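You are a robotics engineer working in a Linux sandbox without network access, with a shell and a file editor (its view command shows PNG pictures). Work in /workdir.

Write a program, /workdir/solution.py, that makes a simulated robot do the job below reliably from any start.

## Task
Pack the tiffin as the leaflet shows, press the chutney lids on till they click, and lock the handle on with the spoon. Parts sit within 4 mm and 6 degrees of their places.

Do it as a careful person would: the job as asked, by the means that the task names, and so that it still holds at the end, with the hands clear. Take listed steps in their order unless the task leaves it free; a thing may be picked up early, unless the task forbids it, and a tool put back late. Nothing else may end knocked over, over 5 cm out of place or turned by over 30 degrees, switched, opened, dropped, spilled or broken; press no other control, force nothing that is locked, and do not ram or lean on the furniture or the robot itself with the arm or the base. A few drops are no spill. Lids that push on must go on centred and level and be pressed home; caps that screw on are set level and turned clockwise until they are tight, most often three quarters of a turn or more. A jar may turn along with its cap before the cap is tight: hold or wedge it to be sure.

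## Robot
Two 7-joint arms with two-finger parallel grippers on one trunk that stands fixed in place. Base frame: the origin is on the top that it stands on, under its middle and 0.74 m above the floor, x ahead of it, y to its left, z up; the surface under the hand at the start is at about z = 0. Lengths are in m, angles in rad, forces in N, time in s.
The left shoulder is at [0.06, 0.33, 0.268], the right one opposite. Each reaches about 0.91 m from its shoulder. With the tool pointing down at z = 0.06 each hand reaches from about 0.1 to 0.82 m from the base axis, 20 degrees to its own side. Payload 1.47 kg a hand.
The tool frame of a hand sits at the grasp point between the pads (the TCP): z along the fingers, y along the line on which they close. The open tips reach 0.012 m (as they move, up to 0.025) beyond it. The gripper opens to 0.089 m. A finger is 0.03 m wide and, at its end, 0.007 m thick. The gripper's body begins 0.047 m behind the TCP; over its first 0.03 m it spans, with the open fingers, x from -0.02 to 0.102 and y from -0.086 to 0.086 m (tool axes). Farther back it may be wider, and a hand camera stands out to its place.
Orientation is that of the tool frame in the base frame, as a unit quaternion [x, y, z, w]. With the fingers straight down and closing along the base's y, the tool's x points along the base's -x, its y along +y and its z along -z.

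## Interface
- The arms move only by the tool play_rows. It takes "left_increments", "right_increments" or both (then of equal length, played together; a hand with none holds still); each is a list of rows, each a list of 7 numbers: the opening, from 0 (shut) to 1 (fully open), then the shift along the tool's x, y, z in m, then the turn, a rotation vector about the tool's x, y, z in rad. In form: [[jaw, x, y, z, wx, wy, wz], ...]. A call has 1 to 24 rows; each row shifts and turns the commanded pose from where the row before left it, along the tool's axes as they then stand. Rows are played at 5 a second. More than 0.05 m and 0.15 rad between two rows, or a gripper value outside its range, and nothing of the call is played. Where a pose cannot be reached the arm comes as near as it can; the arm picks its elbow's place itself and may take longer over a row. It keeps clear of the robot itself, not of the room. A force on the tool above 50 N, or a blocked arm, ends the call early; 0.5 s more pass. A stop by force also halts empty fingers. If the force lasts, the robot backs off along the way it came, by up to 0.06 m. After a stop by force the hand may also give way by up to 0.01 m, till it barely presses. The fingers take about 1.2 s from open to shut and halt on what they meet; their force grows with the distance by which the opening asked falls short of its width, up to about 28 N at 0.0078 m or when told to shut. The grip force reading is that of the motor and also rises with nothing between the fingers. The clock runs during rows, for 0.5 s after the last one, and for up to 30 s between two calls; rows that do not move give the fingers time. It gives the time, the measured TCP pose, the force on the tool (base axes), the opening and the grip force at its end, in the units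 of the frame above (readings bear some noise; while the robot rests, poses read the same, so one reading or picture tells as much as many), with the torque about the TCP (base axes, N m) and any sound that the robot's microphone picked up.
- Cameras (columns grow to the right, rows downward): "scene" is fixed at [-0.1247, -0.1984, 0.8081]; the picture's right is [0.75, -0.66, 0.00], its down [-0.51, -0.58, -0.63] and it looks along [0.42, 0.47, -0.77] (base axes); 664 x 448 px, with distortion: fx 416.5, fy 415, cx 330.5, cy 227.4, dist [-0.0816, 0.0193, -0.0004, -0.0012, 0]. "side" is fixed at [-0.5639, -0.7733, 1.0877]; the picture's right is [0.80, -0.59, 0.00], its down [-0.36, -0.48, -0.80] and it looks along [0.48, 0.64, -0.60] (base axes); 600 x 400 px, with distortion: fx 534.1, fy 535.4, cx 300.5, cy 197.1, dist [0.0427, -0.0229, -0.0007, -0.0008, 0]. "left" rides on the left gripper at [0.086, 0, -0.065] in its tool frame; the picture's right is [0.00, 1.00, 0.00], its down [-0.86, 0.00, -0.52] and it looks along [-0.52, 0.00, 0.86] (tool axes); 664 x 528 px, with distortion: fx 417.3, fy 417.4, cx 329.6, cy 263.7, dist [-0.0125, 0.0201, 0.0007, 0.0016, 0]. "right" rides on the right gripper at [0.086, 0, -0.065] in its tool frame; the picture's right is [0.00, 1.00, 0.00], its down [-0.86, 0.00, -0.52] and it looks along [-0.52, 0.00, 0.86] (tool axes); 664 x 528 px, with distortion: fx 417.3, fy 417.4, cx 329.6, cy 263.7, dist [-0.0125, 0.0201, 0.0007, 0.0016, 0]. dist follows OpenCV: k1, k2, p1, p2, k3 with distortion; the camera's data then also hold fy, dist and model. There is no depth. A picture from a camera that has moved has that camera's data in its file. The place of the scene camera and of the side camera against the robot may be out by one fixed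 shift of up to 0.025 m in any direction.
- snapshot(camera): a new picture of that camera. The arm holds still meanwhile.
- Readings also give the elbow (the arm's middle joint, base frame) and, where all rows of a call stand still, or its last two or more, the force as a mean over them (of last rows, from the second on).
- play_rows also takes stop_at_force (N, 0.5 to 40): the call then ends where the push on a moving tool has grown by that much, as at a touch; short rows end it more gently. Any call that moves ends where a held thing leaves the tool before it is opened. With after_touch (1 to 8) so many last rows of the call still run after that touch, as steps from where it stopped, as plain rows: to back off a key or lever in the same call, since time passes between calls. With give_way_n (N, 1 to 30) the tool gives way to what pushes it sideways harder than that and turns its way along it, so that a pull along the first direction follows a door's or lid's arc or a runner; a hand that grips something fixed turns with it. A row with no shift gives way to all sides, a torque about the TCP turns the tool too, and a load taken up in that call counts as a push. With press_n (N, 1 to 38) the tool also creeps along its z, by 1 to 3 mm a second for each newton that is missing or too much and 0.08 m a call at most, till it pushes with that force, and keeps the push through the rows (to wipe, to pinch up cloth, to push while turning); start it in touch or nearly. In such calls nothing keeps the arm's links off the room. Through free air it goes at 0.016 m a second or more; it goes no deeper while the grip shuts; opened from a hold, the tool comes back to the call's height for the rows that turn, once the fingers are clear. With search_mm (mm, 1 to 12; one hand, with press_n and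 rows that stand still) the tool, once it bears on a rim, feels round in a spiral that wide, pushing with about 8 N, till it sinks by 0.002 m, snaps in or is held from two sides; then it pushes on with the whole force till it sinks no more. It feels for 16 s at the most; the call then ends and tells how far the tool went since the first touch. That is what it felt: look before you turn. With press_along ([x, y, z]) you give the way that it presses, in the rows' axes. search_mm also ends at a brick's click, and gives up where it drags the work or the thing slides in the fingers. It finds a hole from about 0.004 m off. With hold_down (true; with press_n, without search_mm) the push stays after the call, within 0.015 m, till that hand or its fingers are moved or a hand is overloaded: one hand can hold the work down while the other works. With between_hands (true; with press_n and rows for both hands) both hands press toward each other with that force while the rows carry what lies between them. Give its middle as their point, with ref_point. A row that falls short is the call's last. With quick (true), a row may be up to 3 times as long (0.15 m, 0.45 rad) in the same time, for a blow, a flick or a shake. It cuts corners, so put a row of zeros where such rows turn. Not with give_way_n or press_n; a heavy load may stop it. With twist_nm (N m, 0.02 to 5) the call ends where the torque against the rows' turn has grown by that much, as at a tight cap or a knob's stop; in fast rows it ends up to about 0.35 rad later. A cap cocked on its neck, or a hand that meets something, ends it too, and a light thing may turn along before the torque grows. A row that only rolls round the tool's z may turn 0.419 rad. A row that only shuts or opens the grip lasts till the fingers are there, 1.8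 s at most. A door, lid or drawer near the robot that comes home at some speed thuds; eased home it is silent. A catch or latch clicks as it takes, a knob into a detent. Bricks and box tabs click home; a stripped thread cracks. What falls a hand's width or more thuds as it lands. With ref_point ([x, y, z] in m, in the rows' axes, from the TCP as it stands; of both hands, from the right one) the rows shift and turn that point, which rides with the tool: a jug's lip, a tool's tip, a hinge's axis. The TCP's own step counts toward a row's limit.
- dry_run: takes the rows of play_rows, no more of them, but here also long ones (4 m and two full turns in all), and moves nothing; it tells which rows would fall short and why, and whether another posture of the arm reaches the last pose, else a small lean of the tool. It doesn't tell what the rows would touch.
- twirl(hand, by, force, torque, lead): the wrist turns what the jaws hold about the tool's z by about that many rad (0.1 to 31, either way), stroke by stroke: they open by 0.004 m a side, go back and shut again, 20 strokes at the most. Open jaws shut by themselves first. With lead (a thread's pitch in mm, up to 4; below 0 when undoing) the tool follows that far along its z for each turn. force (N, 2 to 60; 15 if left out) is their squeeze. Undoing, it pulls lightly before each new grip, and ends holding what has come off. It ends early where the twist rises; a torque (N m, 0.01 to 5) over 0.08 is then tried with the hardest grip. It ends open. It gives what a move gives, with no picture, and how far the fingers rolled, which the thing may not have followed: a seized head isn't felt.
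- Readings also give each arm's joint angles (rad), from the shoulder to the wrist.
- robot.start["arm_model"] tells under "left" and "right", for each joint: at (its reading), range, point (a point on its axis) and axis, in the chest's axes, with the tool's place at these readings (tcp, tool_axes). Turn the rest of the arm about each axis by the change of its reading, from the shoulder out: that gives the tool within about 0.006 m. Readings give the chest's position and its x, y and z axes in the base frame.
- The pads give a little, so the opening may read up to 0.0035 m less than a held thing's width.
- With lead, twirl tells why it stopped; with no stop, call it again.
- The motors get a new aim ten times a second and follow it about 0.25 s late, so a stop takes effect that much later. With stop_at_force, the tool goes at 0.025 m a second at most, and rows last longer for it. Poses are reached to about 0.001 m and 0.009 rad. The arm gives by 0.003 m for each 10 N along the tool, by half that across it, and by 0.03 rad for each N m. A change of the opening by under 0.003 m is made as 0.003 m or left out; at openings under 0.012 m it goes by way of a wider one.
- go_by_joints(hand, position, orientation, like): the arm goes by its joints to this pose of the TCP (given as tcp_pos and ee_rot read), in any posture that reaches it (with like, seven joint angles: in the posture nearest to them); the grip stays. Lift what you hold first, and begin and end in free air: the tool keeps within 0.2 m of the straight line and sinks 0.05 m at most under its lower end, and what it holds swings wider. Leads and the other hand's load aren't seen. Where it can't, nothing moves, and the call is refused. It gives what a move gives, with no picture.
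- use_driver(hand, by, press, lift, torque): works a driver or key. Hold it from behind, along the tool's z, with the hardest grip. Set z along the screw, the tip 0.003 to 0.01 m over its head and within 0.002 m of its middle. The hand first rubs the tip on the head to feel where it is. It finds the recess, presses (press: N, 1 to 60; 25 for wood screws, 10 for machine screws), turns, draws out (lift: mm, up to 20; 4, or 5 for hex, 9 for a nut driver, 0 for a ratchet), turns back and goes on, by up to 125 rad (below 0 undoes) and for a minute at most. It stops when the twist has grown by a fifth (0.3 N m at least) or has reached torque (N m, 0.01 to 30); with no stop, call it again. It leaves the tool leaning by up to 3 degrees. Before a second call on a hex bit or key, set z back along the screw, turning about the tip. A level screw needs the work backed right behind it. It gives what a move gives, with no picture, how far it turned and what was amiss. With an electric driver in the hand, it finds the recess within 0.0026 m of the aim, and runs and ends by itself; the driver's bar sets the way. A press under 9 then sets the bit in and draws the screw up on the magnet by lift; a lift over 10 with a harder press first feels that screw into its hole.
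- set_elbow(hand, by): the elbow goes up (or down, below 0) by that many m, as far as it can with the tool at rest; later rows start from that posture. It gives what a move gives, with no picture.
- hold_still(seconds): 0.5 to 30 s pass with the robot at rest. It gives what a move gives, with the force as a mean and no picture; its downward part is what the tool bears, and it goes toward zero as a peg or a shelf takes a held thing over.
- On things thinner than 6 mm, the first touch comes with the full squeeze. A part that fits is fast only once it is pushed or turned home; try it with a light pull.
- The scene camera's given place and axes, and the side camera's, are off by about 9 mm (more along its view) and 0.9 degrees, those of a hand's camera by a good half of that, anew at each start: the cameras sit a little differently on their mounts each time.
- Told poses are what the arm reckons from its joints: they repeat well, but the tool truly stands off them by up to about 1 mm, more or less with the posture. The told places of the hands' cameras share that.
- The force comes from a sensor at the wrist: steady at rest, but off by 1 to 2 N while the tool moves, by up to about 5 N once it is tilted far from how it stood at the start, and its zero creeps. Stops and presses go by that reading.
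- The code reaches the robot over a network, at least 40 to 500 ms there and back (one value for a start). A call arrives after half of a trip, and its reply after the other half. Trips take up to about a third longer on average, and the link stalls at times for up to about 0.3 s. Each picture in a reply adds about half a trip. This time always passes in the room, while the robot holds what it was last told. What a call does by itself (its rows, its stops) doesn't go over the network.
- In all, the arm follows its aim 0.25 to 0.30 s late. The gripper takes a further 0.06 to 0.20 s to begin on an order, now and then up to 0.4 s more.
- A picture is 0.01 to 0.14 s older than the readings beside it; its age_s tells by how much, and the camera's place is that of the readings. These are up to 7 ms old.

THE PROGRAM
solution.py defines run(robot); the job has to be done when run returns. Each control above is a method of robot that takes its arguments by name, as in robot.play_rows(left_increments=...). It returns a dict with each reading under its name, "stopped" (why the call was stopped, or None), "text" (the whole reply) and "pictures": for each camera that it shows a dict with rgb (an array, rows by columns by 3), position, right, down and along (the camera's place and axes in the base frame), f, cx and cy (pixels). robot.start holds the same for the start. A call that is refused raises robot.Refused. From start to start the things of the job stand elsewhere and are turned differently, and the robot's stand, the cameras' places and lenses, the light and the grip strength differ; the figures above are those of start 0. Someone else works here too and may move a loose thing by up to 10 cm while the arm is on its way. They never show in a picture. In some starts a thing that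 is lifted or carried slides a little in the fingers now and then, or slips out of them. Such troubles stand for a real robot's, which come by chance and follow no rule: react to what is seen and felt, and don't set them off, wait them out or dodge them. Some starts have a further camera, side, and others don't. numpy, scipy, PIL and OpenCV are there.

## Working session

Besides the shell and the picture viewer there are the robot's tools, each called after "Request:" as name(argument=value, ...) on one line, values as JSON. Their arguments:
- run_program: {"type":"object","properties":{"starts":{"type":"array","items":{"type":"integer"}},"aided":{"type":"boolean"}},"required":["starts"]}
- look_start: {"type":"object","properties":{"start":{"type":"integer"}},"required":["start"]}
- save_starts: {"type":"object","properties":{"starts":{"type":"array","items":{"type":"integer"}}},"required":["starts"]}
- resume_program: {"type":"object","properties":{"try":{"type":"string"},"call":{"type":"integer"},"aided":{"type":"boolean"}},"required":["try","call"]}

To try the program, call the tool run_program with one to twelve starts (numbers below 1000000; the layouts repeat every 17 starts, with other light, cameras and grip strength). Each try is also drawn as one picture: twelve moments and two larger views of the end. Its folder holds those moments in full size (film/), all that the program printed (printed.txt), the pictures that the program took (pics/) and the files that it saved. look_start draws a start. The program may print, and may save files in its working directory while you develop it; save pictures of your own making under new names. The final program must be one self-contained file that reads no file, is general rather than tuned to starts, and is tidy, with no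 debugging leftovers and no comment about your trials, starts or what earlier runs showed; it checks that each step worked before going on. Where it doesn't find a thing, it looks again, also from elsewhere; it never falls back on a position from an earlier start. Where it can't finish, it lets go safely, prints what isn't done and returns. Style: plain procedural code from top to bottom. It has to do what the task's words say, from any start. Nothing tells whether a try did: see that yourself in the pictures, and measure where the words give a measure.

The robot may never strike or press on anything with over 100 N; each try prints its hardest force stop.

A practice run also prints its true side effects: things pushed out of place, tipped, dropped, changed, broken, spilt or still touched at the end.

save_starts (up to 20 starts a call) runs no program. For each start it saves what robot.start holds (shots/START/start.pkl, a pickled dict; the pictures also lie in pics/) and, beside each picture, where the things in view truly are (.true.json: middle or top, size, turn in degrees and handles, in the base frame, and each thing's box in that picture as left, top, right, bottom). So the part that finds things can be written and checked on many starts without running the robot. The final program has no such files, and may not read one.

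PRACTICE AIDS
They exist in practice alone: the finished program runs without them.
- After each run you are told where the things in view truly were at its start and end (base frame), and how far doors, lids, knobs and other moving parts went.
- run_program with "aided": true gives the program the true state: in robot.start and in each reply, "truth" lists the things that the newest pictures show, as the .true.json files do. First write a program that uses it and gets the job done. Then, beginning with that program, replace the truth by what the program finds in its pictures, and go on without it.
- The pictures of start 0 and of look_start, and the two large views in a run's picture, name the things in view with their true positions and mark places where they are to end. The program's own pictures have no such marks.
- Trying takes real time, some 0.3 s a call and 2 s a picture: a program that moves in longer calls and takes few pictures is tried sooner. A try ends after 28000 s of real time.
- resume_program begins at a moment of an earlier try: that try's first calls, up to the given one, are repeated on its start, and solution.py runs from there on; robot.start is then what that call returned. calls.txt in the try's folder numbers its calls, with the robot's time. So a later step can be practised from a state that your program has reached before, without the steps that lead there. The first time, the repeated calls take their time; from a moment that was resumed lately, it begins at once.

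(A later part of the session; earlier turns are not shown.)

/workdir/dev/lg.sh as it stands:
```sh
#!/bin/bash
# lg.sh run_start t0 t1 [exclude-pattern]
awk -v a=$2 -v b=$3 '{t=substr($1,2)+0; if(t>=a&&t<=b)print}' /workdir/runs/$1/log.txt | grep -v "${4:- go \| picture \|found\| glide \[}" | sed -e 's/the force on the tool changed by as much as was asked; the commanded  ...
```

Request:
run_program(starts=[17,21,22,24,27,31], aided=true)

```text
start 17: the program ran to its end; ended at 2099 s after 1068 calls; force stops 0; side effects: none; picture: runs/039_start17/film.png
truly, at the start (base frame, m): tiffin carrier middle [0.254, 0.364, 0.09], turned -90.0 degrees; two-part tiffin tin middle [0.098, 0.518, 0.025], turned 175.0 degrees; two-part tiffin tin middle [0.176, 0.673, 0.025], turned -169.0 degrees; four-part tiffin tin middle [0.386, 0.739, 0.025], turned 137.0 degrees; shallow tiffin cover middle [0.396, 0.47, 0.009], turned -89.0 degrees; carrying handle middle [0.411, 0.322, 0.025], turned -2.0 degrees; locking spoon middle [0.45, 0.132, 0.019], turned -87.0 degrees; cheela roll middle [0.236, 0.238, 0.015], turned -4.0 degrees; cheela roll middle [0.233, 0.179, 0.015], turned 1.0 degrees; laddu middle [0.2, 0.121, 0.019], turned 88.0 degrees; laddu middle [0.197, 0.059, 0.019], turned 158.0 degrees; laddu middle [0.262, 0.118, 0.019], turned -132.0 degrees; laddu middle [0.259, 0.056, 0.019], turned -62.0 degrees; mint chutney pot middle [0.125, -0.072, 0.014], turned -137.0 degrees; tomato chutney pot middle [0.381, 0.171, 0.014], turned 24.0 degrees; chutney pot lid middle [0.628, 0.04, 0.005], turned 91.0 degrees
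truly, at the end (base frame, m): tiffin carrier middle [0.251, 0.363, 0.09], turned -88.0 degrees; two-part tiffin tin middle [0.251, 0.363, 0.073], turned 92.0 degrees; two-part tiffin tin middle [0.251, 0.363, 0.029], turned 92.0 degrees; four-part tiffin tin middle [0.252, 0.362, 0.117], turned -88.0 degrees; shallow tiffin cover middle [0.251, 0.363, 0.145], turned 91.0 degrees; carrying handle middle [0.251, 0.362, 0.178], turned -88.0 degrees; locking spoon middle [0.252, 0.346, 0.161], turned -88.0 degrees; cheela roll middle [0.27, 0.364, 0.021], turned -88.0 degrees; cheela roll middle [0.232, 0.361, 0.021], turned 92.0 degrees; laddu middle [0.273, 0.386, 0.112], turned 91.0 degrees; laddu middle [0.273, 0.341, 0.112], turned 55.0 degrees; laddu middle [0.23, 0.384, 0.112], turned 138.0 degrees; laddu middle [0.232, 0.341, 0.112], turned 62.0 degrees; mint chutney pot middle [0.223, 0.362, 0.068], turned -151.0 degrees; tomato chutney pot middle [0.28, 0.364, 0.068], turned -154.0 degrees; chutney pot lid middle [0.223, 0.362, 0.08], turned -73.0 degrees
The tiffin is packed and locked.
{'SHOVED': 4, 'lowered': 24, ' plan ': 21}
lower l [ 0. -1. 0.]; 1roll l [-1. -1. 0.]; 2roll l [ 0. -1. 0.] y1.0; middle l [-0. -1. -0.]; red pot l [-0.5 -0.5 0. ]; green pot l [-0.5 -0.5 0. ]; red lid l None; red lid l None; green lid l [323.9 131.9 -75. ]; green lid l [ 0.5 -0.5 -0. ]; upper l [1. 1. 0.]; 1laddu l [ 0.8 -0.8 -1.5] t35; 2laddu l [ 2.1 -2.3 -1.5] t35; 2laddu l [ 0.3 1.7 -1.5] t35; 3laddu l [-1.3 -1.2 -1.5] t35; 3laddu l [-0.2 0.8 -1.5] t35; 4laddu l [-0.7 2.2 -1.5] t35; cover l [ 0. 0. -0.] y-1.0; handle l [ 1. -0. -0.5]; spoon l [1.3 0.4 0.4]

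start 21: the program ran to its end; ended at 2542 s after 1237 calls; force stops 0; side effects: none; picture: runs/039_start21/film.png
truly, at the start (base frame, m): tiffin carrier middle [0.132, 0.089, 0.09], turned 10.0 degrees; two-part tiffin tin middle [0.249, 0.271, 0.025], turned -104.0 degrees; two-part tiffin tin middle [0.144, 0.485, 0.025], turned -116.0 degrees; four-part tiffin tin middle [0.37, 0.441, 0.025], turned 7.0 degrees; shallow tiffin cover middle [0.407, 0.268, 0.009], turned -95.0 degrees; carrying handle middle [0.316, 0.126, 0.025], turned -5.0 degrees; locking spoon middle [0.459, -0.131, 0.019], turned -90.0 degrees; cheela roll middle [0.216, -0.062, 0.015], turned 12.0 degrees; cheela roll middle [0.23, -0.12, 0.015], turned 17.0 degrees; laddu middle [0.214, -0.185, 0.019], turned 104.0 degrees; laddu middle [0.229, -0.245, 0.019], turned 174.0 degrees; laddu middle [0.275, -0.17, 0.019], turned -116.0 degrees; laddu middle [0.29, -0.23, 0.019], turned -46.0 degrees; mint chutney pot middle [0.383, -0.095, 0.014], turned 86.0 degrees; tomato chutney pot middle [0.558, -0.272, 0.014], turned 1.0 degrees; chutney pot lid middle [0.407, 0.009, 0.005], turned 103.0 degrees
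truly, at the end (base frame, m): tiffin carrier middle [0.134, 0.088, 0.09], turned 11.0 degrees; two-part tiffin tin middle [0.134, 0.088, 0.029], turned 11.0 degrees; two-part tiffin tin middle [0.134, 0.089, 0.073], turned 11.0 degrees; four-part tiffin tin middle [0.135, 0.089, 0.117], turned 11.0 degrees; shallow tiffin cover middle [0.135, 0.089, 0.145], turned 11.0 degrees; carrying handle middle [0.134, 0.089, 0.178], turned -169.0 degrees; locking spoon middle [0.15, 0.092, 0.161], turned 11.0 degrees; cheela roll middle [0.13, 0.106, 0.021], turned -169.0 degrees; cheela roll middle [0.143, 0.075, 0.022], turned 11.0 degrees; laddu middle [0.161, 0.073, 0.112], turned 163.0 degrees; laddu middle [0.151, 0.116, 0.112], turned 52.0 degrees; laddu middle [0.108, 0.105, 0.112], turned -177.0 degrees; laddu middle [0.118, 0.062, 0.112], turned 14.0 degrees; mint chutney pot middle [0.139, 0.062, 0.068], turned 53.0 degrees; tomato chutney pot middle [0.129, 0.116, 0.068], turned 146.0 degrees; chutney pot lid middle [0.139, 0.062, 0.08], turned 24.0 degrees
Not in place: second roll
{'SHOVED': 5, 'lowered': 49, ' plan ': 27}
lower r [-0.3 -2. 0. ]; 1roll r [-1. -1.6 0. ]; 2roll r [5.3 2.8 1. ] t29; middle l [-0. -0. -0.] y-1.0; red pot r [-0.2 -1. 0. ]; green pot r [0.2 1. 0. ]; red lid r None; red lid r None; green lid r [-0.7 1.2 -0. ]; upper l [0. 0. 0.]; 1laddu l [-0.2 3.6 -1.5] t35; 1laddu r [-0.7 0.7 -1.5] t35; 2laddu r [ 0.7 -0.7 -1.5] t35; 3laddu r [-0.8 -1.7 -1.5] t35; 3laddu r [-0.8 -1.7 -1.5] t35; 4laddu l [ 0.8 1.7 -1.5] t35; 4laddu l [ 0.8 1.7 -1.5] t35; cover l [ 1.2 0.8 -0. ]; handle l [ 0.2 1. -0.5]; spoon r [0.8 0.9 0.4]

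start 22: the program ran to its end; ended at 2252 s after 1185 calls; force stops 0; side effects: none; picture: runs/039_start22/film.png
truly, at the start (base frame, m): tiffin carrier middle [0.27, 0.11, 0.09], turned -83.0 degrees; two-part tiffin tin middle [0.213, 0.286, 0.025], turned -76.0 degrees; two-part tiffin tin middle [0.157, 0.48, 0.025], turned -7.0 degrees; four-part tiffin tin middle [0.468, 0.462, 0.025], turned 1.0 degrees; shallow tiffin cover middle [0.456, 0.273, 0.009], turned -99.0 degrees; carrying handle middle [0.446, 0.125, 0.025], turned -2.0 degrees; locking spoon middle [0.499, -0.137, 0.019], turned -93.0 degrees; cheela roll middle [0.198, -0.048, 0.015], turned -4.0 degrees; cheela roll middle [0.196, -0.108, 0.015], turned 1.0 degrees; laddu middle [0.163, -0.166, 0.019], turned 88.0 degrees; laddu middle [0.162, -0.228, 0.019], turned 158.0 degrees; laddu middle [0.225, -0.168, 0.019], turned -132.0 degrees; laddu middle [0.224, -0.23, 0.019], turned -62.0 degrees; mint chutney pot middle [0.34, -0.27, 0.014], turned 82.0 degrees; tomato chutney pot middle [0.542, -0.302, 0.014], turned 7.0 degrees; chutney pot lid middle [0.602, -0.164, 0.005], turned 96.0 degrees
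truly, at the end (base frame, m): tiffin carrier middle [0.268, 0.109, 0.09], turned -83.0 degrees; two-part tiffin tin middle [0.268, 0.109, 0.029], turned -84.0 degrees; two-part tiffin tin middle [0.268, 0.109, 0.073], turned -83.0 degrees; four-part tiffin tin middle [0.268, 0.109, 0.117], turned -83.0 degrees; shallow tiffin cover middle [0.269, 0.109, 0.145], turned 97.0 degrees; carrying handle middle [0.269, 0.109, 0.178], turned 98.0 degrees; locking spoon middle [0.27, 0.095, 0.161], turned -83.0 degrees; cheela roll middle [0.294, 0.113, 0.022], turned -83.0 degrees; cheela roll middle [0.251, 0.109, 0.021], turned -83.0 degrees; laddu middle [0.248, 0.085, 0.112], turned 54.0 degrees; laddu middle [0.287, 0.133, 0.112], turned -51.0 degrees; laddu middle [0.293, 0.088, 0.112], turned -58.0 degrees; laddu middle [0.241, 0.129, 0.112], turned -155.0 degrees; mint chutney pot middle [0.241, 0.105, 0.068], turned 14.0 degrees; tomato chutney pot middle [0.295, 0.111, 0.068], turned 43.0 degrees; chutney pot lid middle [0.241, 0.105, 0.08], turned 162.0 degrees
Not in place: first roll
{'FAILED': 1, 'search': 4, 'leant': 2, 'left the tool': 1, 'SHOVED': 3, 'lowered': 34, ' plan ': 27}
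lower r [-0.1 -1. 0. ]; 1roll r [-0.9 6.3 1. ] y1.0 t31; 2roll r [-2.2 1.1 0. ]; middle l [-0.1 -1. -0. ]; red pot r [ 0.4 -0.3 0. ]; green pot r [-0.4 0.3 0. ]; red lid r None; green lid r [ 1.6 0.1 -0. ]; upper l [ 0.9 -1.1 0. ] y-1.0; 1laddu l [ 1.6 2. -1.5] t35; 1laddu l [ 2.1 -1.2 -1.5] t35; 2laddu l [ 0.3 -3.2 -1.5] t35; 2laddu l [ 0.3 -3.2 -1.5] t35; 2laddu l [ 1.4 -2.4 -1.5] t35; 3laddu l [ 1. 1.1 -1.5] t35; 3laddu l [ 1.7 -1. -1.5] t35; 4laddu l [ 3.8 -2.8 -1.5] t35; 4laddu l [ 1.7 -3.5 -1.5] t35; cover l [ 0.1 1. -0. ]; handle l [ 0.1 1. -0.5] y1.0; spoon r [ 256.7 200.3 -141.6] y-10.0; spoon r [-1.6 0.3 0.4]

start 24: the program ran to its end; ended at 600 s after 320 calls; force stops 0; side effects: none; picture: runs/039_start24/film.png
truly, at the start (base frame, m): tiffin carrier middle [0.294, -0.005, 0.09], turned -94.0 degrees; two-part tiffin tin middle [0.223, 0.166, 0.025], turned -107.0 degrees; two-part tiffin tin middle [0.306, 0.392, 0.025], turned 28.0 degrees; four-part tiffin tin middle [0.504, 0.359, 0.025], turned -87.0 degrees; shallow tiffin cover middle [0.432, 0.17, 0.009], turned -82.0 degrees; carrying handle middle [0.461, -0.025, 0.025], turned 4.0 degrees; locking spoon middle [0.511, -0.207, 0.019], turned -87.0 degrees; cheela roll middle [0.249, -0.174, 0.015], turned -6.0 degrees; cheela roll middle [0.245, -0.234, 0.015], turned -1.0 degrees; laddu middle [0.21, -0.29, 0.019], turned 86.0 degrees; laddu middle [0.206, -0.352, 0.019], turned 156.0 degrees; laddu middle [0.272, -0.294, 0.019], turned -134.0 degrees; laddu middle [0.268, -0.356, 0.019], turned -64.0 degrees; mint chutney pot middle [0.377, -0.206, 0.014], turned 87.0 degrees; tomato chutney pot middle [0.446, -0.14, 0.014], turned -43.0 degrees; chutney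 pot lid middle [0.361, -0.297, 0.005], turned 82.0 degrees
truly, at the end (base frame, m): tiffin carrier middle [0.294, -0.004, 0.09], turned -94.0 degrees; two-part tiffin tin middle [0.293, -0.004, 0.029], turned -94.0 degrees; two-part tiffin tin middle [0.306, 0.392, 0.025], turned 28.0 degrees; four-part tiffin tin middle [0.504, 0.359, 0.025], turned -87.0 degrees; shallow tiffin cover middle [0.432, 0.17, 0.009], turned -82.0 degrees; carrying handle middle [0.461, -0.025, 0.025], turned 4.0 degrees; locking spoon middle [0.511, -0.207, 0.019], turned -87.0 degrees; cheela roll middle [0.311, -0.005, 0.021], turned 85.0 degrees; cheela roll middle [0.245, -0.234, 0.015], turned -1.0 degrees; laddu middle [0.21, -0.29, 0.019], turned 86.0 degrees; laddu middle [0.206, -0.352, 0.019], turned 156.0 degrees; laddu middle [0.272, -0.294, 0.019], turned -134.0 degrees; laddu middle [0.268, -0.356, 0.019], turned -64.0 degrees; mint chutney pot middle [0.377, -0.206, 0.014], turned 87.0 degrees; tomato chutney pot middle [0.446, -0.14, 0.014], turned -43.0 degrees; chutney pot lid middle [0.361, -0.297, 0.005], turned 82.0 degrees
Not in place: second roll, middle tin, red pot, green pot, red lid, green lid, upper tin, first laddu, second laddu, third laddu, fourth laddu, cover, handle, spoon
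{'FAILED': 2, 'search': 9, 'left the tool': 2, 'thud': 1, 'lowered': 2, ' plan ': 6}
lower r [ 0.1 -1. 0. ]; 1roll r [172.6 -50. -6. ] y88.0; 1roll r [171.5 -63.1 -6. ] y84.0; 1roll r [-0.2 -2. 0. ] y-1.0

start 27: the program ran to its end; ended at 2352 s after 1073 calls; force stops 0; side effects: none; picture: runs/039_start27/film.png
truly, at the start (base frame, m): tiffin carrier middle [0.239, 0.354, 0.09], turned -9.0 degrees; two-part tiffin tin middle [0.107, 0.521, 0.025], turned -92.0 degrees; two-part tiffin tin middle [0.121, 0.729, 0.025], turned 76.0 degrees; four-part tiffin tin middle [0.417, 0.699, 0.025], turned -58.0 degrees; shallow tiffin cover middle [0.402, 0.445, 0.009], turned -83.0 degrees; carrying handle middle [0.409, 0.304, 0.025], turned -3.0 degrees; locking spoon middle [0.45, 0.135, 0.019], turned -88.0 degrees; cheela roll middle [0.238, 0.209, 0.015], turned -1.0 degrees; cheela roll middle [0.239, 0.149, 0.015], turned 4.0 degrees; laddu middle [0.208, 0.09, 0.019], turned 91.0 degrees; laddu middle [0.209, 0.028, 0.019], turned 161.0 degrees; laddu middle [0.27, 0.091, 0.019], turned -129.0 degrees; laddu middle [0.271, 0.029, 0.019], turned -59.0 degrees; mint chutney pot middle [0.381, 0.157, 0.014], turned 164.0 degrees; tomato chutney pot middle [0.116, 0.022, 0.014], turned -2.0 degrees; chutney pot lid middle [0.375, 0.057, 0.005], turned -158.0 degrees
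truly, at the end (base frame, m): tiffin carrier middle [0.239, 0.353, 0.09], turned -8.0 degrees; two-part tiffin tin middle [0.239, 0.353, 0.029], turned -8.0 degrees; two-part tiffin tin middle [0.239, 0.352, 0.073], turned 172.0 degrees; four-part tiffin tin middle [0.239, 0.353, 0.117], turned 173.0 degrees; shallow tiffin cover middle [0.238, 0.353, 0.145], turned 171.0 degrees; carrying handle middle [0.239, 0.351, 0.178], turned 172.0 degrees; locking spoon middle [0.254, 0.35, 0.161], turned -7.0 degrees; cheela roll middle [0.238, 0.332, 0.021], turned -8.0 degrees; cheela roll middle [0.243, 0.373, 0.021], turned -8.0 degrees; laddu middle [0.22, 0.377, 0.112], turned 79.0 degrees; laddu middle [0.214, 0.332, 0.112], turned 101.0 degrees; laddu middle [0.258, 0.33, 0.112], turned 93.0 degrees; laddu middle [0.264, 0.372, 0.112], turned 97.0 degrees; mint chutney pot middle [0.234, 0.324, 0.068], turned -109.0 degrees; tomato chutney pot middle [0.242, 0.38, 0.068], turned 50.0 degrees; chutney pot lid middle [0.234, 0.324, 0.08], turned 180.0 degrees
The tiffin is packed and locked.
{'FAILED': 1, 'search': 4, 'left the tool': 3, 'thud': 1, 'SHOVED': 1, 'lowered': 15, ' plan ': 21}
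lower l [1. 0.1 0. ]; 1roll l [1.2 1.4 0. ] y-1.0; 2roll l [ 1.8 -0.9 0. ]; middle l [ 1.1 -0.9 -0. ]; red pot l [ 1.6 -0.1 0. ]; green pot l [ 1.5 -0.5 0. ]; red lid l None; green lid l [-1.4 -0.9 -0. ]; upper l [1. 0.1 0. ]; 1laddu l [ 3.7 -1.7 -1.5] t35; 1laddu l [ 1.5 0. -1.5] t35; 2laddu l [45.5 44. -1.5] t35; 2laddu l [ 0.7 -1.8 -1.5] t35; 3laddu l [ 0.3 -1.5 -1.5] t35; 3laddu l [ 1.2 -0.4 -1.5] t35; 4laddu l [ 2.4 -4.2 -1.5] t39; 4laddu l [ 2. -1.2 -1.5] t39; cover l [-1. -0.1 -0. ]; handle l [ 0.1 -1. -0.5]; spoon l [-0.4 -0.9 0.4] y1.0

start 31: the program ran to its end; ended at 2204 s after 1169 calls; force stops 0; side effects: none; picture: runs/039_start31/film.png
truly, at the start (base frame, m): tiffin carrier middle [0.174, 0.013, 0.09], turned -94.0 degrees; two-part tiffin tin middle [0.275, 0.212, 0.025], turned -123.0 degrees; two-part tiffin tin middle [0.262, 0.415, 0.025], turned 47.0 degrees; four-part tiffin tin middle [0.443, 0.289, 0.025], turned -93.0 degrees; shallow tiffin cover middle [0.461, 0.092, 0.009], turned -94.0 degrees; carrying handle middle [0.464, -0.041, 0.025], turned 0.0 degrees; locking spoon middle [0.503, -0.212, 0.019], turned -83.0 degrees; cheela roll middle [0.282, -0.135, 0.015], turned 2.0 degrees; cheela roll middle [0.286, -0.195, 0.015], turned 7.0 degrees; laddu middle [0.259, -0.255, 0.019], turned 94.0 degrees; laddu middle [0.263, -0.317, 0.019], turned 164.0 degrees; laddu middle [0.321, -0.251, 0.019], turned -126.0 degrees; laddu middle [0.325, -0.313, 0.019], turned -56.0 degrees; mint chutney pot middle [0.293, -0.002, 0.014], turned 115.0 degrees; tomato chutney pot middle [0.417, -0.187, 0.014], turned 112.0 degrees; chutney pot lid middle [0.581, -0.353, 0.005], turned -109.0 degrees
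truly, at the end (base frame, m): tiffin carrier middle [0.17, 0.014, 0.09], turned -93.0 degrees; two-part tiffin tin middle [0.17, 0.014, 0.073], turned -93.0 degrees; two-part tiffin tin middle [0.17, 0.014, 0.029], turned 87.0 degrees; four-part tiffin tin middle [0.17, 0.015, 0.117], turned 87.0 degrees; shallow tiffin cover middle [0.17, 0.014, 0.145], turned 88.0 degrees; carrying handle middle [0.169, 0.013, 0.178], turned -93.0 degrees; locking spoon middle [0.17, -0.003, 0.161], turned -93.0 degrees; cheela roll middle [0.189, 0.013, 0.021], turned -92.0 degrees; cheela roll middle [0.152, 0.017, 0.021], turned 87.0 degrees; laddu middle [0.146, -0.005, 0.112], turned 149.0 degrees; laddu middle [0.147, 0.038, 0.112], turned 137.0 degrees; laddu middle [0.193, 0.04, 0.112], turned 79.0 degrees; laddu middle [0.191, -0.007, 0.112], turned 86.0 degrees; tomato chutney pot middle [0.198, 0.013, 0.068], turned -175.0 degrees; chutney pot lid middle [0.141, 0.015, 0.08], turned 38.0 degrees; chutney pot lid middle [0.198, 0.013, 0.08], turned -4.0 degrees
[2195] no way spoon
The tiffin is packed and locked.
{'refused': 8, 'search': 4, 'SHOVED': 4, 'lowered': 30, ' plan ': 31}
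lower l [-205.6 86.9 -4. ] y-29.0; lower l [-205.6 86.9 -4. ] y-29.0; lower r [-1. 1. 0.]; 1roll r [-0.7 -0. 0. ]; 2roll r [-2.4 0.9 0. ]; middle r [ 0. -1. -0.]; red pot r [ 1. -0.4 0. ]; green pot r [ 0. -0.5 0. ]; red lid r None; red lid r None; green lid r [ 1. -1.5 -0. ]; upper r [-1. -0.1 0. ]; 1laddu r [-2.1 0.1 -1.5] t35; 2laddu l [ 0.2 -2.2 -1.5] t35; 3laddu r [-4.1 -1.3 -1.5] t35; 3laddu r [-1.1 -1.2 -1.5] t39; 4laddu l [-1.8 0. -1.5] t35; cover l [-0.1 1. -0. ] y1.0; handle r [ 0.1 -1. -0.5]; spoon r [1.3 0.9 0.4]; spoon r [1.3 0.9 0.4]
```

```bash
cd /workdir; for s in 17 21 22 24 27 31; do echo "== $s"; grep -E " grip 0.02[0-5]|hold .* roll|lowered .* roll|left the tool|thud|roll . seen|track (first|second) roll.*inspect" runs/039_start$s/log.txt | awk '{t=substr($1,2)+0; if(t<900)print}' | sed -e 's/  */ /g' -e 's/off grip.*slid/slid/' -e 's/lead.*//' -e 's/; the commanded.*//' -e 's/moved.*true/true/' | grep -v "track first roll.*inspect" | cut -c1-150; done; dev/lg.sh 039_start24 570 700 | tail -5
```

```text
== 17
[406.5] grip 0.0252 0.0252 1.9 [-0.1 -0.1 0.2]
[426.5] picture 40 left hold first roll
[426.5] hold first roll 0.36 0.69 slid [ 0.6 0.4 0.5 -0.2 -1.1 0.5] true [-1. -0.4 0.6] y-0.2 t0/0 0.0252
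[426.5] track lower tin 0.93 true [ 0. -0.2 -0. ] y-0.1 t0/0 hold first roll
[435.9] picture 41 left hold first roll
[435.9] hold first roll 0.69 0.81 slid [ 0.6 0.3 -0.3 -0.2 1.5 1. ] true [-1.1 0.2 1.1] y-0.2 t0/0 0.0252
[435.9] track lower tin 0.84 true [-0.2 -0.5 -0. ] y0.1 t0/0 hold first roll
[447.1] lowered first roll [0. 0.] -0.4 at [-0.3 -0.1] 
[471.0] ! first roll l seen [-0.7 0.4 0. ] true [-1. -1. 0.] y0.0 t0/0
[504.4] grip 0.0252 0.0252 2.2 [-0.2 0. 0.5]
[521.5] picture 46 left hold second roll
[521.5] hold second roll 0.15 0.65 slid [-0.4 0.6 -1. -0.3 12.8 0.8] true [ 0.9 -0.1 2.1] y-0.2 t0/0 0.0252
[521.5] track lower tin 0.95 true [-0.2 -0.1 -0.3] y-0.1 t0/0 hold second roll
[530.7] picture 47 left hold second roll
[530.7] hold second roll 0.58 0.76 slid [-0.2 0.3 -0.3 -0.1 7.1 -1.6] true [-0. 0.4 1.4] y0.0 t0/0 0.0252
[530.7] track lower tin 0.61 true [-0.1 -0.3 -0.3] y0.0 t0/0 hold second roll
[542.8] lowered second roll [0. 0.] -0.5 at [-0.4 -0.2] 
[563.5] track second roll 0.73 true [-0.5 -0.1 0. ] y0.1 t0/0 inspect
[563.5] ! second roll l seen [ 0.6 0.5 -0. ] true [ 0. -1. 0.] y1.0 t0/0
== 21
[416.7] grip 0.0252 0.0248 2.3 [0.2 0.4 0.9]
[437.6] picture 41 right hold first roll
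[437.6] hold first roll 0.31 0.7 slid [ 1.3 0.8 -0.5 -0.5 10.8 -0.4] true [-0.9 0.4 -1.2] y-0.2 t0/0 0.0248
[437.6] track lower tin 0.9 true [-0.8 -0.5 -0.4] y0.7 t0/0 hold first roll
[447.6] picture 42 right hold first roll
[447.6] hold first roll 0.36 0.64 slid [ 0.7 0.6 0.3 -0.4 -1.5 -0.7] true [-1. -0. -1.3] y-0.2 t0/0 0.0248
[447.6] track lower tin 0.85 true [-0.3 -0.1 -0.4] y-0.3 t0/0 hold first roll
[461.6] lowered first roll [0. 0.] -0.6 at [-1.2 -0.6] 
[483.6] ! first roll r seen [-0.9 -0.1 -0. ] true [-1. -1.6 0. ] y0.0 t0/0
[510.5] grip 0.0252 0.0248 2.2 [ 0. -0.2 1. ]
[528.4] picture 47 right hold second roll
[528.4] hold second roll 0.76 0.8 slid [ 0.2 -0.2 -0.9 0.1 11. -0.4] true [-0.2 0.3 -0.8] y-0.4 t0/0 0.0248
[528.4] track lower tin 0.92 true [-0.1 -0.6 -0.6] y0.8 t0/0 hold second roll
[538.5] picture 48 right hold second roll
[538.5] hold second roll 0.75 0.76 slid [ 0.2 -0.1 0. 0.1 4.7 0.6] true [ 0. 0.4 -0.8] y-0.4 t0/0 0.0248
[538.5] track lower tin 0.81 true [-0.4 -0.3 -0.6] y0.0 t0/0 hold second roll
[551.0] lowered second roll [0. 0.] 1.7 at [-0.2 -0.1] 
[573.2] track second roll 0.68 true [-0.6 0.3 0.7] y-0.2 t29/0 inspect
[573.2] ! second roll r seen [5.8 4.3 0. ] true [5.3 2.8 1. ] y0.0 t29/0
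[594.8] track second roll 0.64 true [-0.3 -0.9 0.6] y-0.2 t29/0 inspect
== 22
[358.1] grip 0.0252 0.0253 2.4 [ 0.3 -0.2 0.4]
[374.9] picture 40 right hold first roll
[374.9] hold first roll 0.56 0.63 slid [-0.2 -0.1 -0.4 0.1 2.6 0.5] true [ 1. -0.4 1.4] y0.2 t0/0 0.0253
[374.9] track lower tin 0.95 true [-0.3 -0.7 -0.3] y0.6 t0/0 hold first roll
[383.9] picture 41 right hold first roll
[383.9] hold first roll 0.66 0.67 slid [-0.4 0.1 0.2 -0. -3.2 1. ] true [ 1.2 -0.3 1.3] y-0.3 t0/0 0.0253
[383.9] track lower tin 0.8 true [-0.1 -0.7 -0.3] y0.4 t0/0 hold first roll
[395.0] lowered first roll [0. 0.] 1.2 at [-0.1 0.3] 
[419.7] ! first roll r seen [-0.5 5.9 0. ] true [-0.9 6.3 1. ] y1.0 t31/0
[445.9] grip 0.0252 0.0248 2.3 [ 0.6 -0.7 0. ]
[462.9] picture 46 right hold second roll
[462.9] hold second roll 0.59 0.76 slid [-0.5 -0.2 -0.3 0.2 -1.9 1.1] true [ 0.8 0.3 -0.6] y-0.1 t0/0 0.0253
[462.9] track lower tin 0.92 true [-0.5 -0.8 -0.3] y0.5 t0/0 hold second roll
[471.9] picture 47 right hold second roll
[471.9] hold second roll 0.64 0.68 slid [ 0.1 -0.3 -0.9 0.2 19.3 -0.3] true [ 1.4 0.5 -0.2] y0.4 t0/0 0.0253
[471.9] track lower tin 0.82 true [-0.1 -1. -0.3] y0.2 t0/0 hold second roll
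[484.0] lowered second roll [0. 0.] -0.7 at [0.7 0.4] 
[507.9] track second roll 0.75 true [-0.8 0.1 0. ] y0.1 t0/0 inspect
[507.9] ! second roll r seen [-1.8 1.4 -0. ] true [-2.2 1.1 0. ] y0.0 t0/0
[526.0] track second roll 0.72 true [-0.3 0.9 0.3] y-0.1 t0/0 inspect
== 24
[334.6] grip 0.0252 0.0249 2.5 [0.2 0.4 0.3]
[351.4] picture 39 right hold first roll
[351.4] hold first roll 0.01 0.15 slid [ -1. 0.6 -3.7 -0.4 -15.2 -0.5] true [ 172.6 -48.5 -186.9] y88.1 t0/0 0.024
[354.3] picture 40 right hold first roll
[354.3] hold first roll -0.02 0.09 slid [-0.3 0.2 -4. -0.2 -2.1 -0.1] true [ 172.5 -48.3 -189.8] y88.1 t0/0 0.024
[409.9] ! first roll r seen [172.9 -47.5 -6.2] true [172.6 -50. -6. ] y88.0 t0/0
[434.7] grip 0.0244 0.0243 3.0 [0.6 0.2 0.8]
[446.7] said go_by_joints heard: thud
[446.7] said go_by_joints stopped (right hand): the held thing left the tool
[446.7] ! go right [ 0.71 -0.85 -0. 2.57 0. 1.42 -2.32] 0.033 stopped (right hand): the held thing left the tool
[456.6] picture 49 right hold first roll
[456.6] hold first roll 0.1 0.24 slid [-0.6 0. -3.9 -0. -1.4 -0.5] true [ 172.3 -59.8 -187. ] y84.5 t0/0 0.0228
[459.6] picture 50 right hold first roll
[459.6] hold first roll 0.16 0.22 slid [-0.9 0.1 -2.2 -0.1 27.8 -0.3] true [ 172.1 -59.6 -190.2] y84.5 t0/0 0.0228
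[512.4] ! first roll r seen [171.1 -60.3 -6. ] true [171.5 -63.1 -6. ] y84.0 t0/0
[537.8] grip 0.0236 0.0243 3.2 [0.6 0.4 0.4]
[553.8] picture 59 right hold first roll
[553.8] hold first roll 0.43 0.73 slid [ 0.8 -0.3 0.7 0.2 0.9 0.4] true [-1.4 -0.7 -0.2] y-0.5 t0/0 0.0243
[553.8] track lower tin 0.95 true [-0.3 -0.1 0.1] y0.3 t0/0 hold first roll
[562.6] picture 60 right hold first roll
[562.6] hold first roll 0.5 0.76 slid [ 1.1 -0.3 0.3 0.3 1.3 0.3] true [-1. -0.4 -0.5] y-0.5 t0/0 0.0243
[562.6] track lower tin 0.8 true [-0.1 0.1 0.1] y0.4 t0/0 hold first roll
[572.9] lowered first roll [0. 0.] -0.0 at [ 0.1 -0.6] 
[592.5] ! first roll r seen [-0.2 -1.3 -0. ] true [-0.2 -2. 0. ] y-1.0 t0/0
== 27
[446.0] grip 0.0252 0.0251 2.2 [-0.1 -0.3 0.5]
[469.7] picture 39 left hold first roll
[469.7] hold first roll 0.64 0.71 slid [-0.1 0.2 0.1 -0.1 -1.3 0.5] true [-0.7 -0.1 0.8] y-0.4 t0/0 0.0251
[469.7] track lower tin 0.96 true [ 0.7 -0. -0.3] y0.9 t0/0 hold first roll
[479.7] picture 40 left hold first roll
[479.7] hold first roll 0.81 0.81 slid [ 0.3 -0. -0.4 0. 2.3 -0.6] true [-0.5 -0.6 1.6] y-0.4 t0/0 0.0251
[479.7] track lower tin 0.87 true [ 0.8 -0.2 -0.3] y0.6 t0/0 hold first roll
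[493.8] lowered first roll [0. 0.] -0.4 at [-0. -0.5] 
[517.6] ! first roll l seen [ 0.9 1.4 -0. ] true [1.2 1.4 0. ] y-1.0 t0/0
[551.8] grip 0.0252 0.0251 2.4 [-0.3 -0.2 0.5]
[569.7] picture 45 left hold second roll
[569.7] hold second roll 0.62 0.75 slid [ 0.6 0.3 -0.4 -0.1 9.2 -0.9] true [-0.8 0.1 1.4] y0.4 t0/0 0.0251
[569.7] track lower tin 0.96 true [ 0.5 -0.2 -0.5] y0.4 t0/0 hold second roll
[579.8] picture 46 left hold second roll
[579.8] hold second roll 0.83 0.83 slid [ 0.4 0.1 -0.5 0. 9.3 -0.7] true [-0.6 0. 2.2] y0.4 t1/0 0.0251
[579.8] track lower tin 0.92 true [ 0.8 -0.4 -0.5] y0.4 t0/0 hold second roll
[593.4] lowered second roll [0. 0.] 0.3 at [-0.4 -0.2] 
[622.2] track second roll 0.69 true [-0.2 0.2 -0.2] y0.4 t0/0 inspect
[622.2] ! second roll l seen [ 1.7 -1.4 -0. ] true [ 1.8 -0.9 0. ] y0.0 t0/0
== 31
[470.7] grip 0.0252 0.0252 2.5 [-0.1 0. 0.4]
[487.4] picture 50 right hold first roll
[487.4] hold first roll 0.33 0.69 slid [-0.6 -0.7 -0.1 0.4 1.7 -0.1] true [ 0.5 0.6 -0.2] y-0.1 t0/0 0.0252
[487.4] track lower tin 0.88 true [-0.8 2.2 1. ] y0.2 t0/0 hold first roll
[496.8] picture 51 right hold first roll
[496.8] hold first roll 0.61 0.75 slid [-0.8 -0.1 -0. 0. -1.5 1. ] true [ 0.9 0.5 -0. ] y-0.1 t0/0 0.0252
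[496.8] track lower tin 0.71 true [-0.8 1.2 1. ] y0.3 t0/0 hold first roll
[507.9] lowered first roll [0. 0.] 1.2 at [-0.1 -0.1] 
[528.7] ! first roll r seen [-0.5 -0.6 -0. ] true [-0.7 -0. 0. ] y0.0 t0/0
[560.2] grip 0.0252 0.0248 2.2 [0.2 0.2 1. ]
[581.9] picture 56 right hold second roll
[581.9] hold second roll 0.35 0.67 slid [ 0.1 0.6 -0.8 -0.4 7.4 -0.6] true [ 1.6 -0.6 -0.5] y0.3 t0/0 0.0248
[581.9] track lower tin 0.92 true [-1.3 1.2 1. ] y0.4 t0/0 hold second roll
[591.3] picture 57 right hold second roll
[591.3] hold second roll 0.38 0.56 slid [-0. 0.5 -0.8 -0.3 12.9 -0.7] true [ 2.2 -0.1 -0.4] y0.3 t0/0 0.0248
[591.3] track lower tin 0.59 true [-1.6 0.5 1. ] y0.4 t0/0 hold second roll
[602.4] lowered second roll [0. 0.] 0.9 at [0.1 0.2] 
[623.1] track second roll 0.64 true [-0.6 1.4 0.8] y0.1 t0/0 inspect
[623.1] ! second roll r seen [-2. 0.2 -0. ] true [-2.4 0.9 0. ] y0.0 t0/0
[592.5] track first roll 0.81 moved [-0.2 -1.3 -0. -0. -0. -4.3] true [-0.1 0.5 0.4] y-0.3 t0/0 inspect
[592.5] ! first roll r seen [-0.2 -1.3 -0. ] true [-0.2 -2. 0. ] y-1.0 t0/0
[592.5] plan second roll inf None None None False
[592.5] route right 0 2
[599.4] route left 0 1
```

```bash
cd /workdir && dev/lg.sh 039_start21 539 566 "found\|picture" | cut -c1-170; echo; dev/lg.sh 039_start22 390 406 "found\|picture"| cut -c1-170; grep -h "lowered .* roll" runs/039_*/log.txt | sed -e 's/  */ /g' | cut -c1-150; cat dev/t_hold.py
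```

```text
[540.2] glide [145.5 68.1 91.1] [ 0.6 -0.3 -1. -1.8 -2.2 2.2] [-0.6 -0.1 -0.4] 0.0248
[541.3] glide [145.5 68.1 88.1] [-0.6 -0.1 -0.9 -1.8 -2.2 2.2] [-0.4 -0.2 0.1] 0.0235
[542.4] glide [145.9 68.1 85.1] [ 0.2 -0.8 -0.9 -1.8 -2.2 2.2] [-0.5 -0.4 0.1] 0.0235
[544.7] glide [145.6 67.6 70.8] [ 0.4 -0.2 -1.1 -1.8 -2.2 2.2] [-0.4 -0.1 0.1] 0.0235
[545.8] glide [145.3 67.7 67.8] [ 0.6 0.2 -0.9 -1.8 -2.2 2.2] [-0.6 -0.1 0. ] 0.0235
[546.9] glide [145.1 68. 64.8] [ 0.4 -0.2 -1.6 -1.8 -2.2 2.2] [-0.5 -0.1 0.3] 0.0235
[551.0] glide [145.1 67.9 54.8] [ 0.2 -0.1 -1.7 -1.8 -2.2 2.2] [-0.2 -0.2 -0.1] 0.0235
[551.0] lowered second roll [0. 0.] 1.7 at [-0.2 -0.1] lead [-0.4 -0.2] [-0.2 -0.2 -0.1] [0.04, -0.02, -0.01]
[561.3] glide [145.1 67.9 224.5] [ 0.1 0.2 -0.4 -1.8 -2.2 2.2] [-0.5 -0.5 -0.4] 0.0308
[561.3] route left 0 1
[562.4] go left [-1.9 0.08 1.66 1.49 0. 1.5 0. ] 0.06 None
[562.4] route right 0 1
[565.3] go right [ 1.4 -0.16 -0. 2.16 -0. 1.14 2.79] 0.085 None

[390.0] glide [289.4 112.4 67.5] [ 0.2 -0.2 -0.9 1.3 1.5 4.2] [ 0.4 -0.3 -0.6] 0.0253
[391.1] glide [289.4 112.3 64.5] [-0. -0.5 -1. 1.3 1.5 4.2] [ 0.4 -0.4 -0.7] 0.0253
[395.0] glide [289.2 112.2 54.5] [-0.2 -0.3 -1.2 4.2 1.7 4.2] [ 0.1 -0.8 -0.5] 0.0253
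[395.0] lowered first roll [0. 0.] 1.2 at [-0.1 0.3] lead [-0.4 0. ] [ 0.1 -0.8 -0.5] [0.12, 0.01, 0.0]
[404.7] REBASE [0.5 0.4 2.3]
[405.6] glide [289.2 112.2 224.5] [-0.3 -0.1 0.6 1.3 1.5 -4.2] [ 0.5 -0.6 0.2] 0.0307
[405.6] route left 0 1
[447.1] lowered first roll [0. 0.] -0.4 at [-0.3 -0.1] lead [ 0.2 -0.8] [-0.1 0.2 -0.6] [-0.02, 0.0, 0.01]
[542.8] lowered second roll [0. 0.] -0.5 at [-0.4 -0.2] lead [0. 0.4] [-0.1 0.3 -0.2] [-0.04, 0.0, 0.01]
[461.6] lowered first roll [0. 0.] -0.6 at [-1.2 -0.6] lead [-1.2 -0.2] [ 0.2 0.1 -0.1] [-0.01, 0.03, -0.01]
[551.0] lowered second roll [0. 0.] 1.7 at [-0.2 -0.1] lead [-0.4 -0.2] [-0.2 -0.2 -0.1] [0.04, -0.02, -0.01]
[395.0] lowered first roll [0. 0.] 1.2 at [-0.1 0.3] lead [-0.4 0. ] [ 0.1 -0.8 -0.5] [0.12, 0.01, 0.0]
[484.0] lowered second roll [0. 0.] -0.7 at [0.7 0.4] lead [0.1 0.6] [ 0.1 -0.7 -0.5] [0.11, 0.02, 0.0]
[572.9] lowered first roll [0. 0.] -0.0 at [ 0.1 -0.6] lead [-0.3 0.3] [0.5 0.4 0. ] [-0.06, 0.07, 0.0]
[493.8] lowered first roll [0. 0.] -0.4 at [-0. -0.5] lead [0.1 0. ] [-0.1 -0.1 -0.4] [0.0, 0.02, 0.01]
[593.4] lowered second roll [0. 0.] 0.3 at [-0.4 -0.2] lead [-0.5 -0.1] [-0.2 -0.1 -0.4] [0.01, 0.01, 0.01]
[507.9] lowered first roll [0. 0.] 1.2 at [-0.1 -0.1] lead [0.1 0.3] [-0.5 0.2 0. ] [-0.01, -0.05, -0.01]
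[602.4] lowered second roll [0. 0.] 0.9 at [0.1 0.2] lead [-0.5 -0.7] [ 0.1 0.1 -0.1] [-0.01, 0.03, 0.0]
exec(open('dev/off.py').read())
import re
def holds(pattern,runs):
    for r in runs:
        for l in open(r+'/log.txt'):
            m=re.search(r'picture (\d+) \w+ hold (%s)'%pattern,l)
            if m: yield r,int(m.group(1)),m.group(2)
def guess_tool(part,p):
    o=truth_of(part,p['tool']);c=np.array(o['centre'])
    best=min(((np.linalg.norm(moved(p['tool']@inverse(t),(0,0,o['size'][2]/2))-c)+abs((o['yaw']-yaw_of(p['tool']@inverse(t))/DEG+90)%180-90)*0.001,i) for i,t in enumerate(GRIPS[part['kind']]['tools'])))
    return GRIPS[part['kind']]['tools'][best[1]],o
if __name__=='__main__' and sys.argv[0].endswith('t_hold.py'):
    I=[]
    for r,n,name in holds('upper tin|cover',['runs/025_start22']):
        p=loadp(f'{r}/p{n:03d}.pkl',True);part=state['parts'][name];tool,o=guess_tool(part,p)
        I.append(draw(p,[(part['kind'],p['tool']@inverse(tool)),('carrier',state['parts']['carrier']['pose'])],size=700))
        if len(I)==2:break
    tile(I,2)
```

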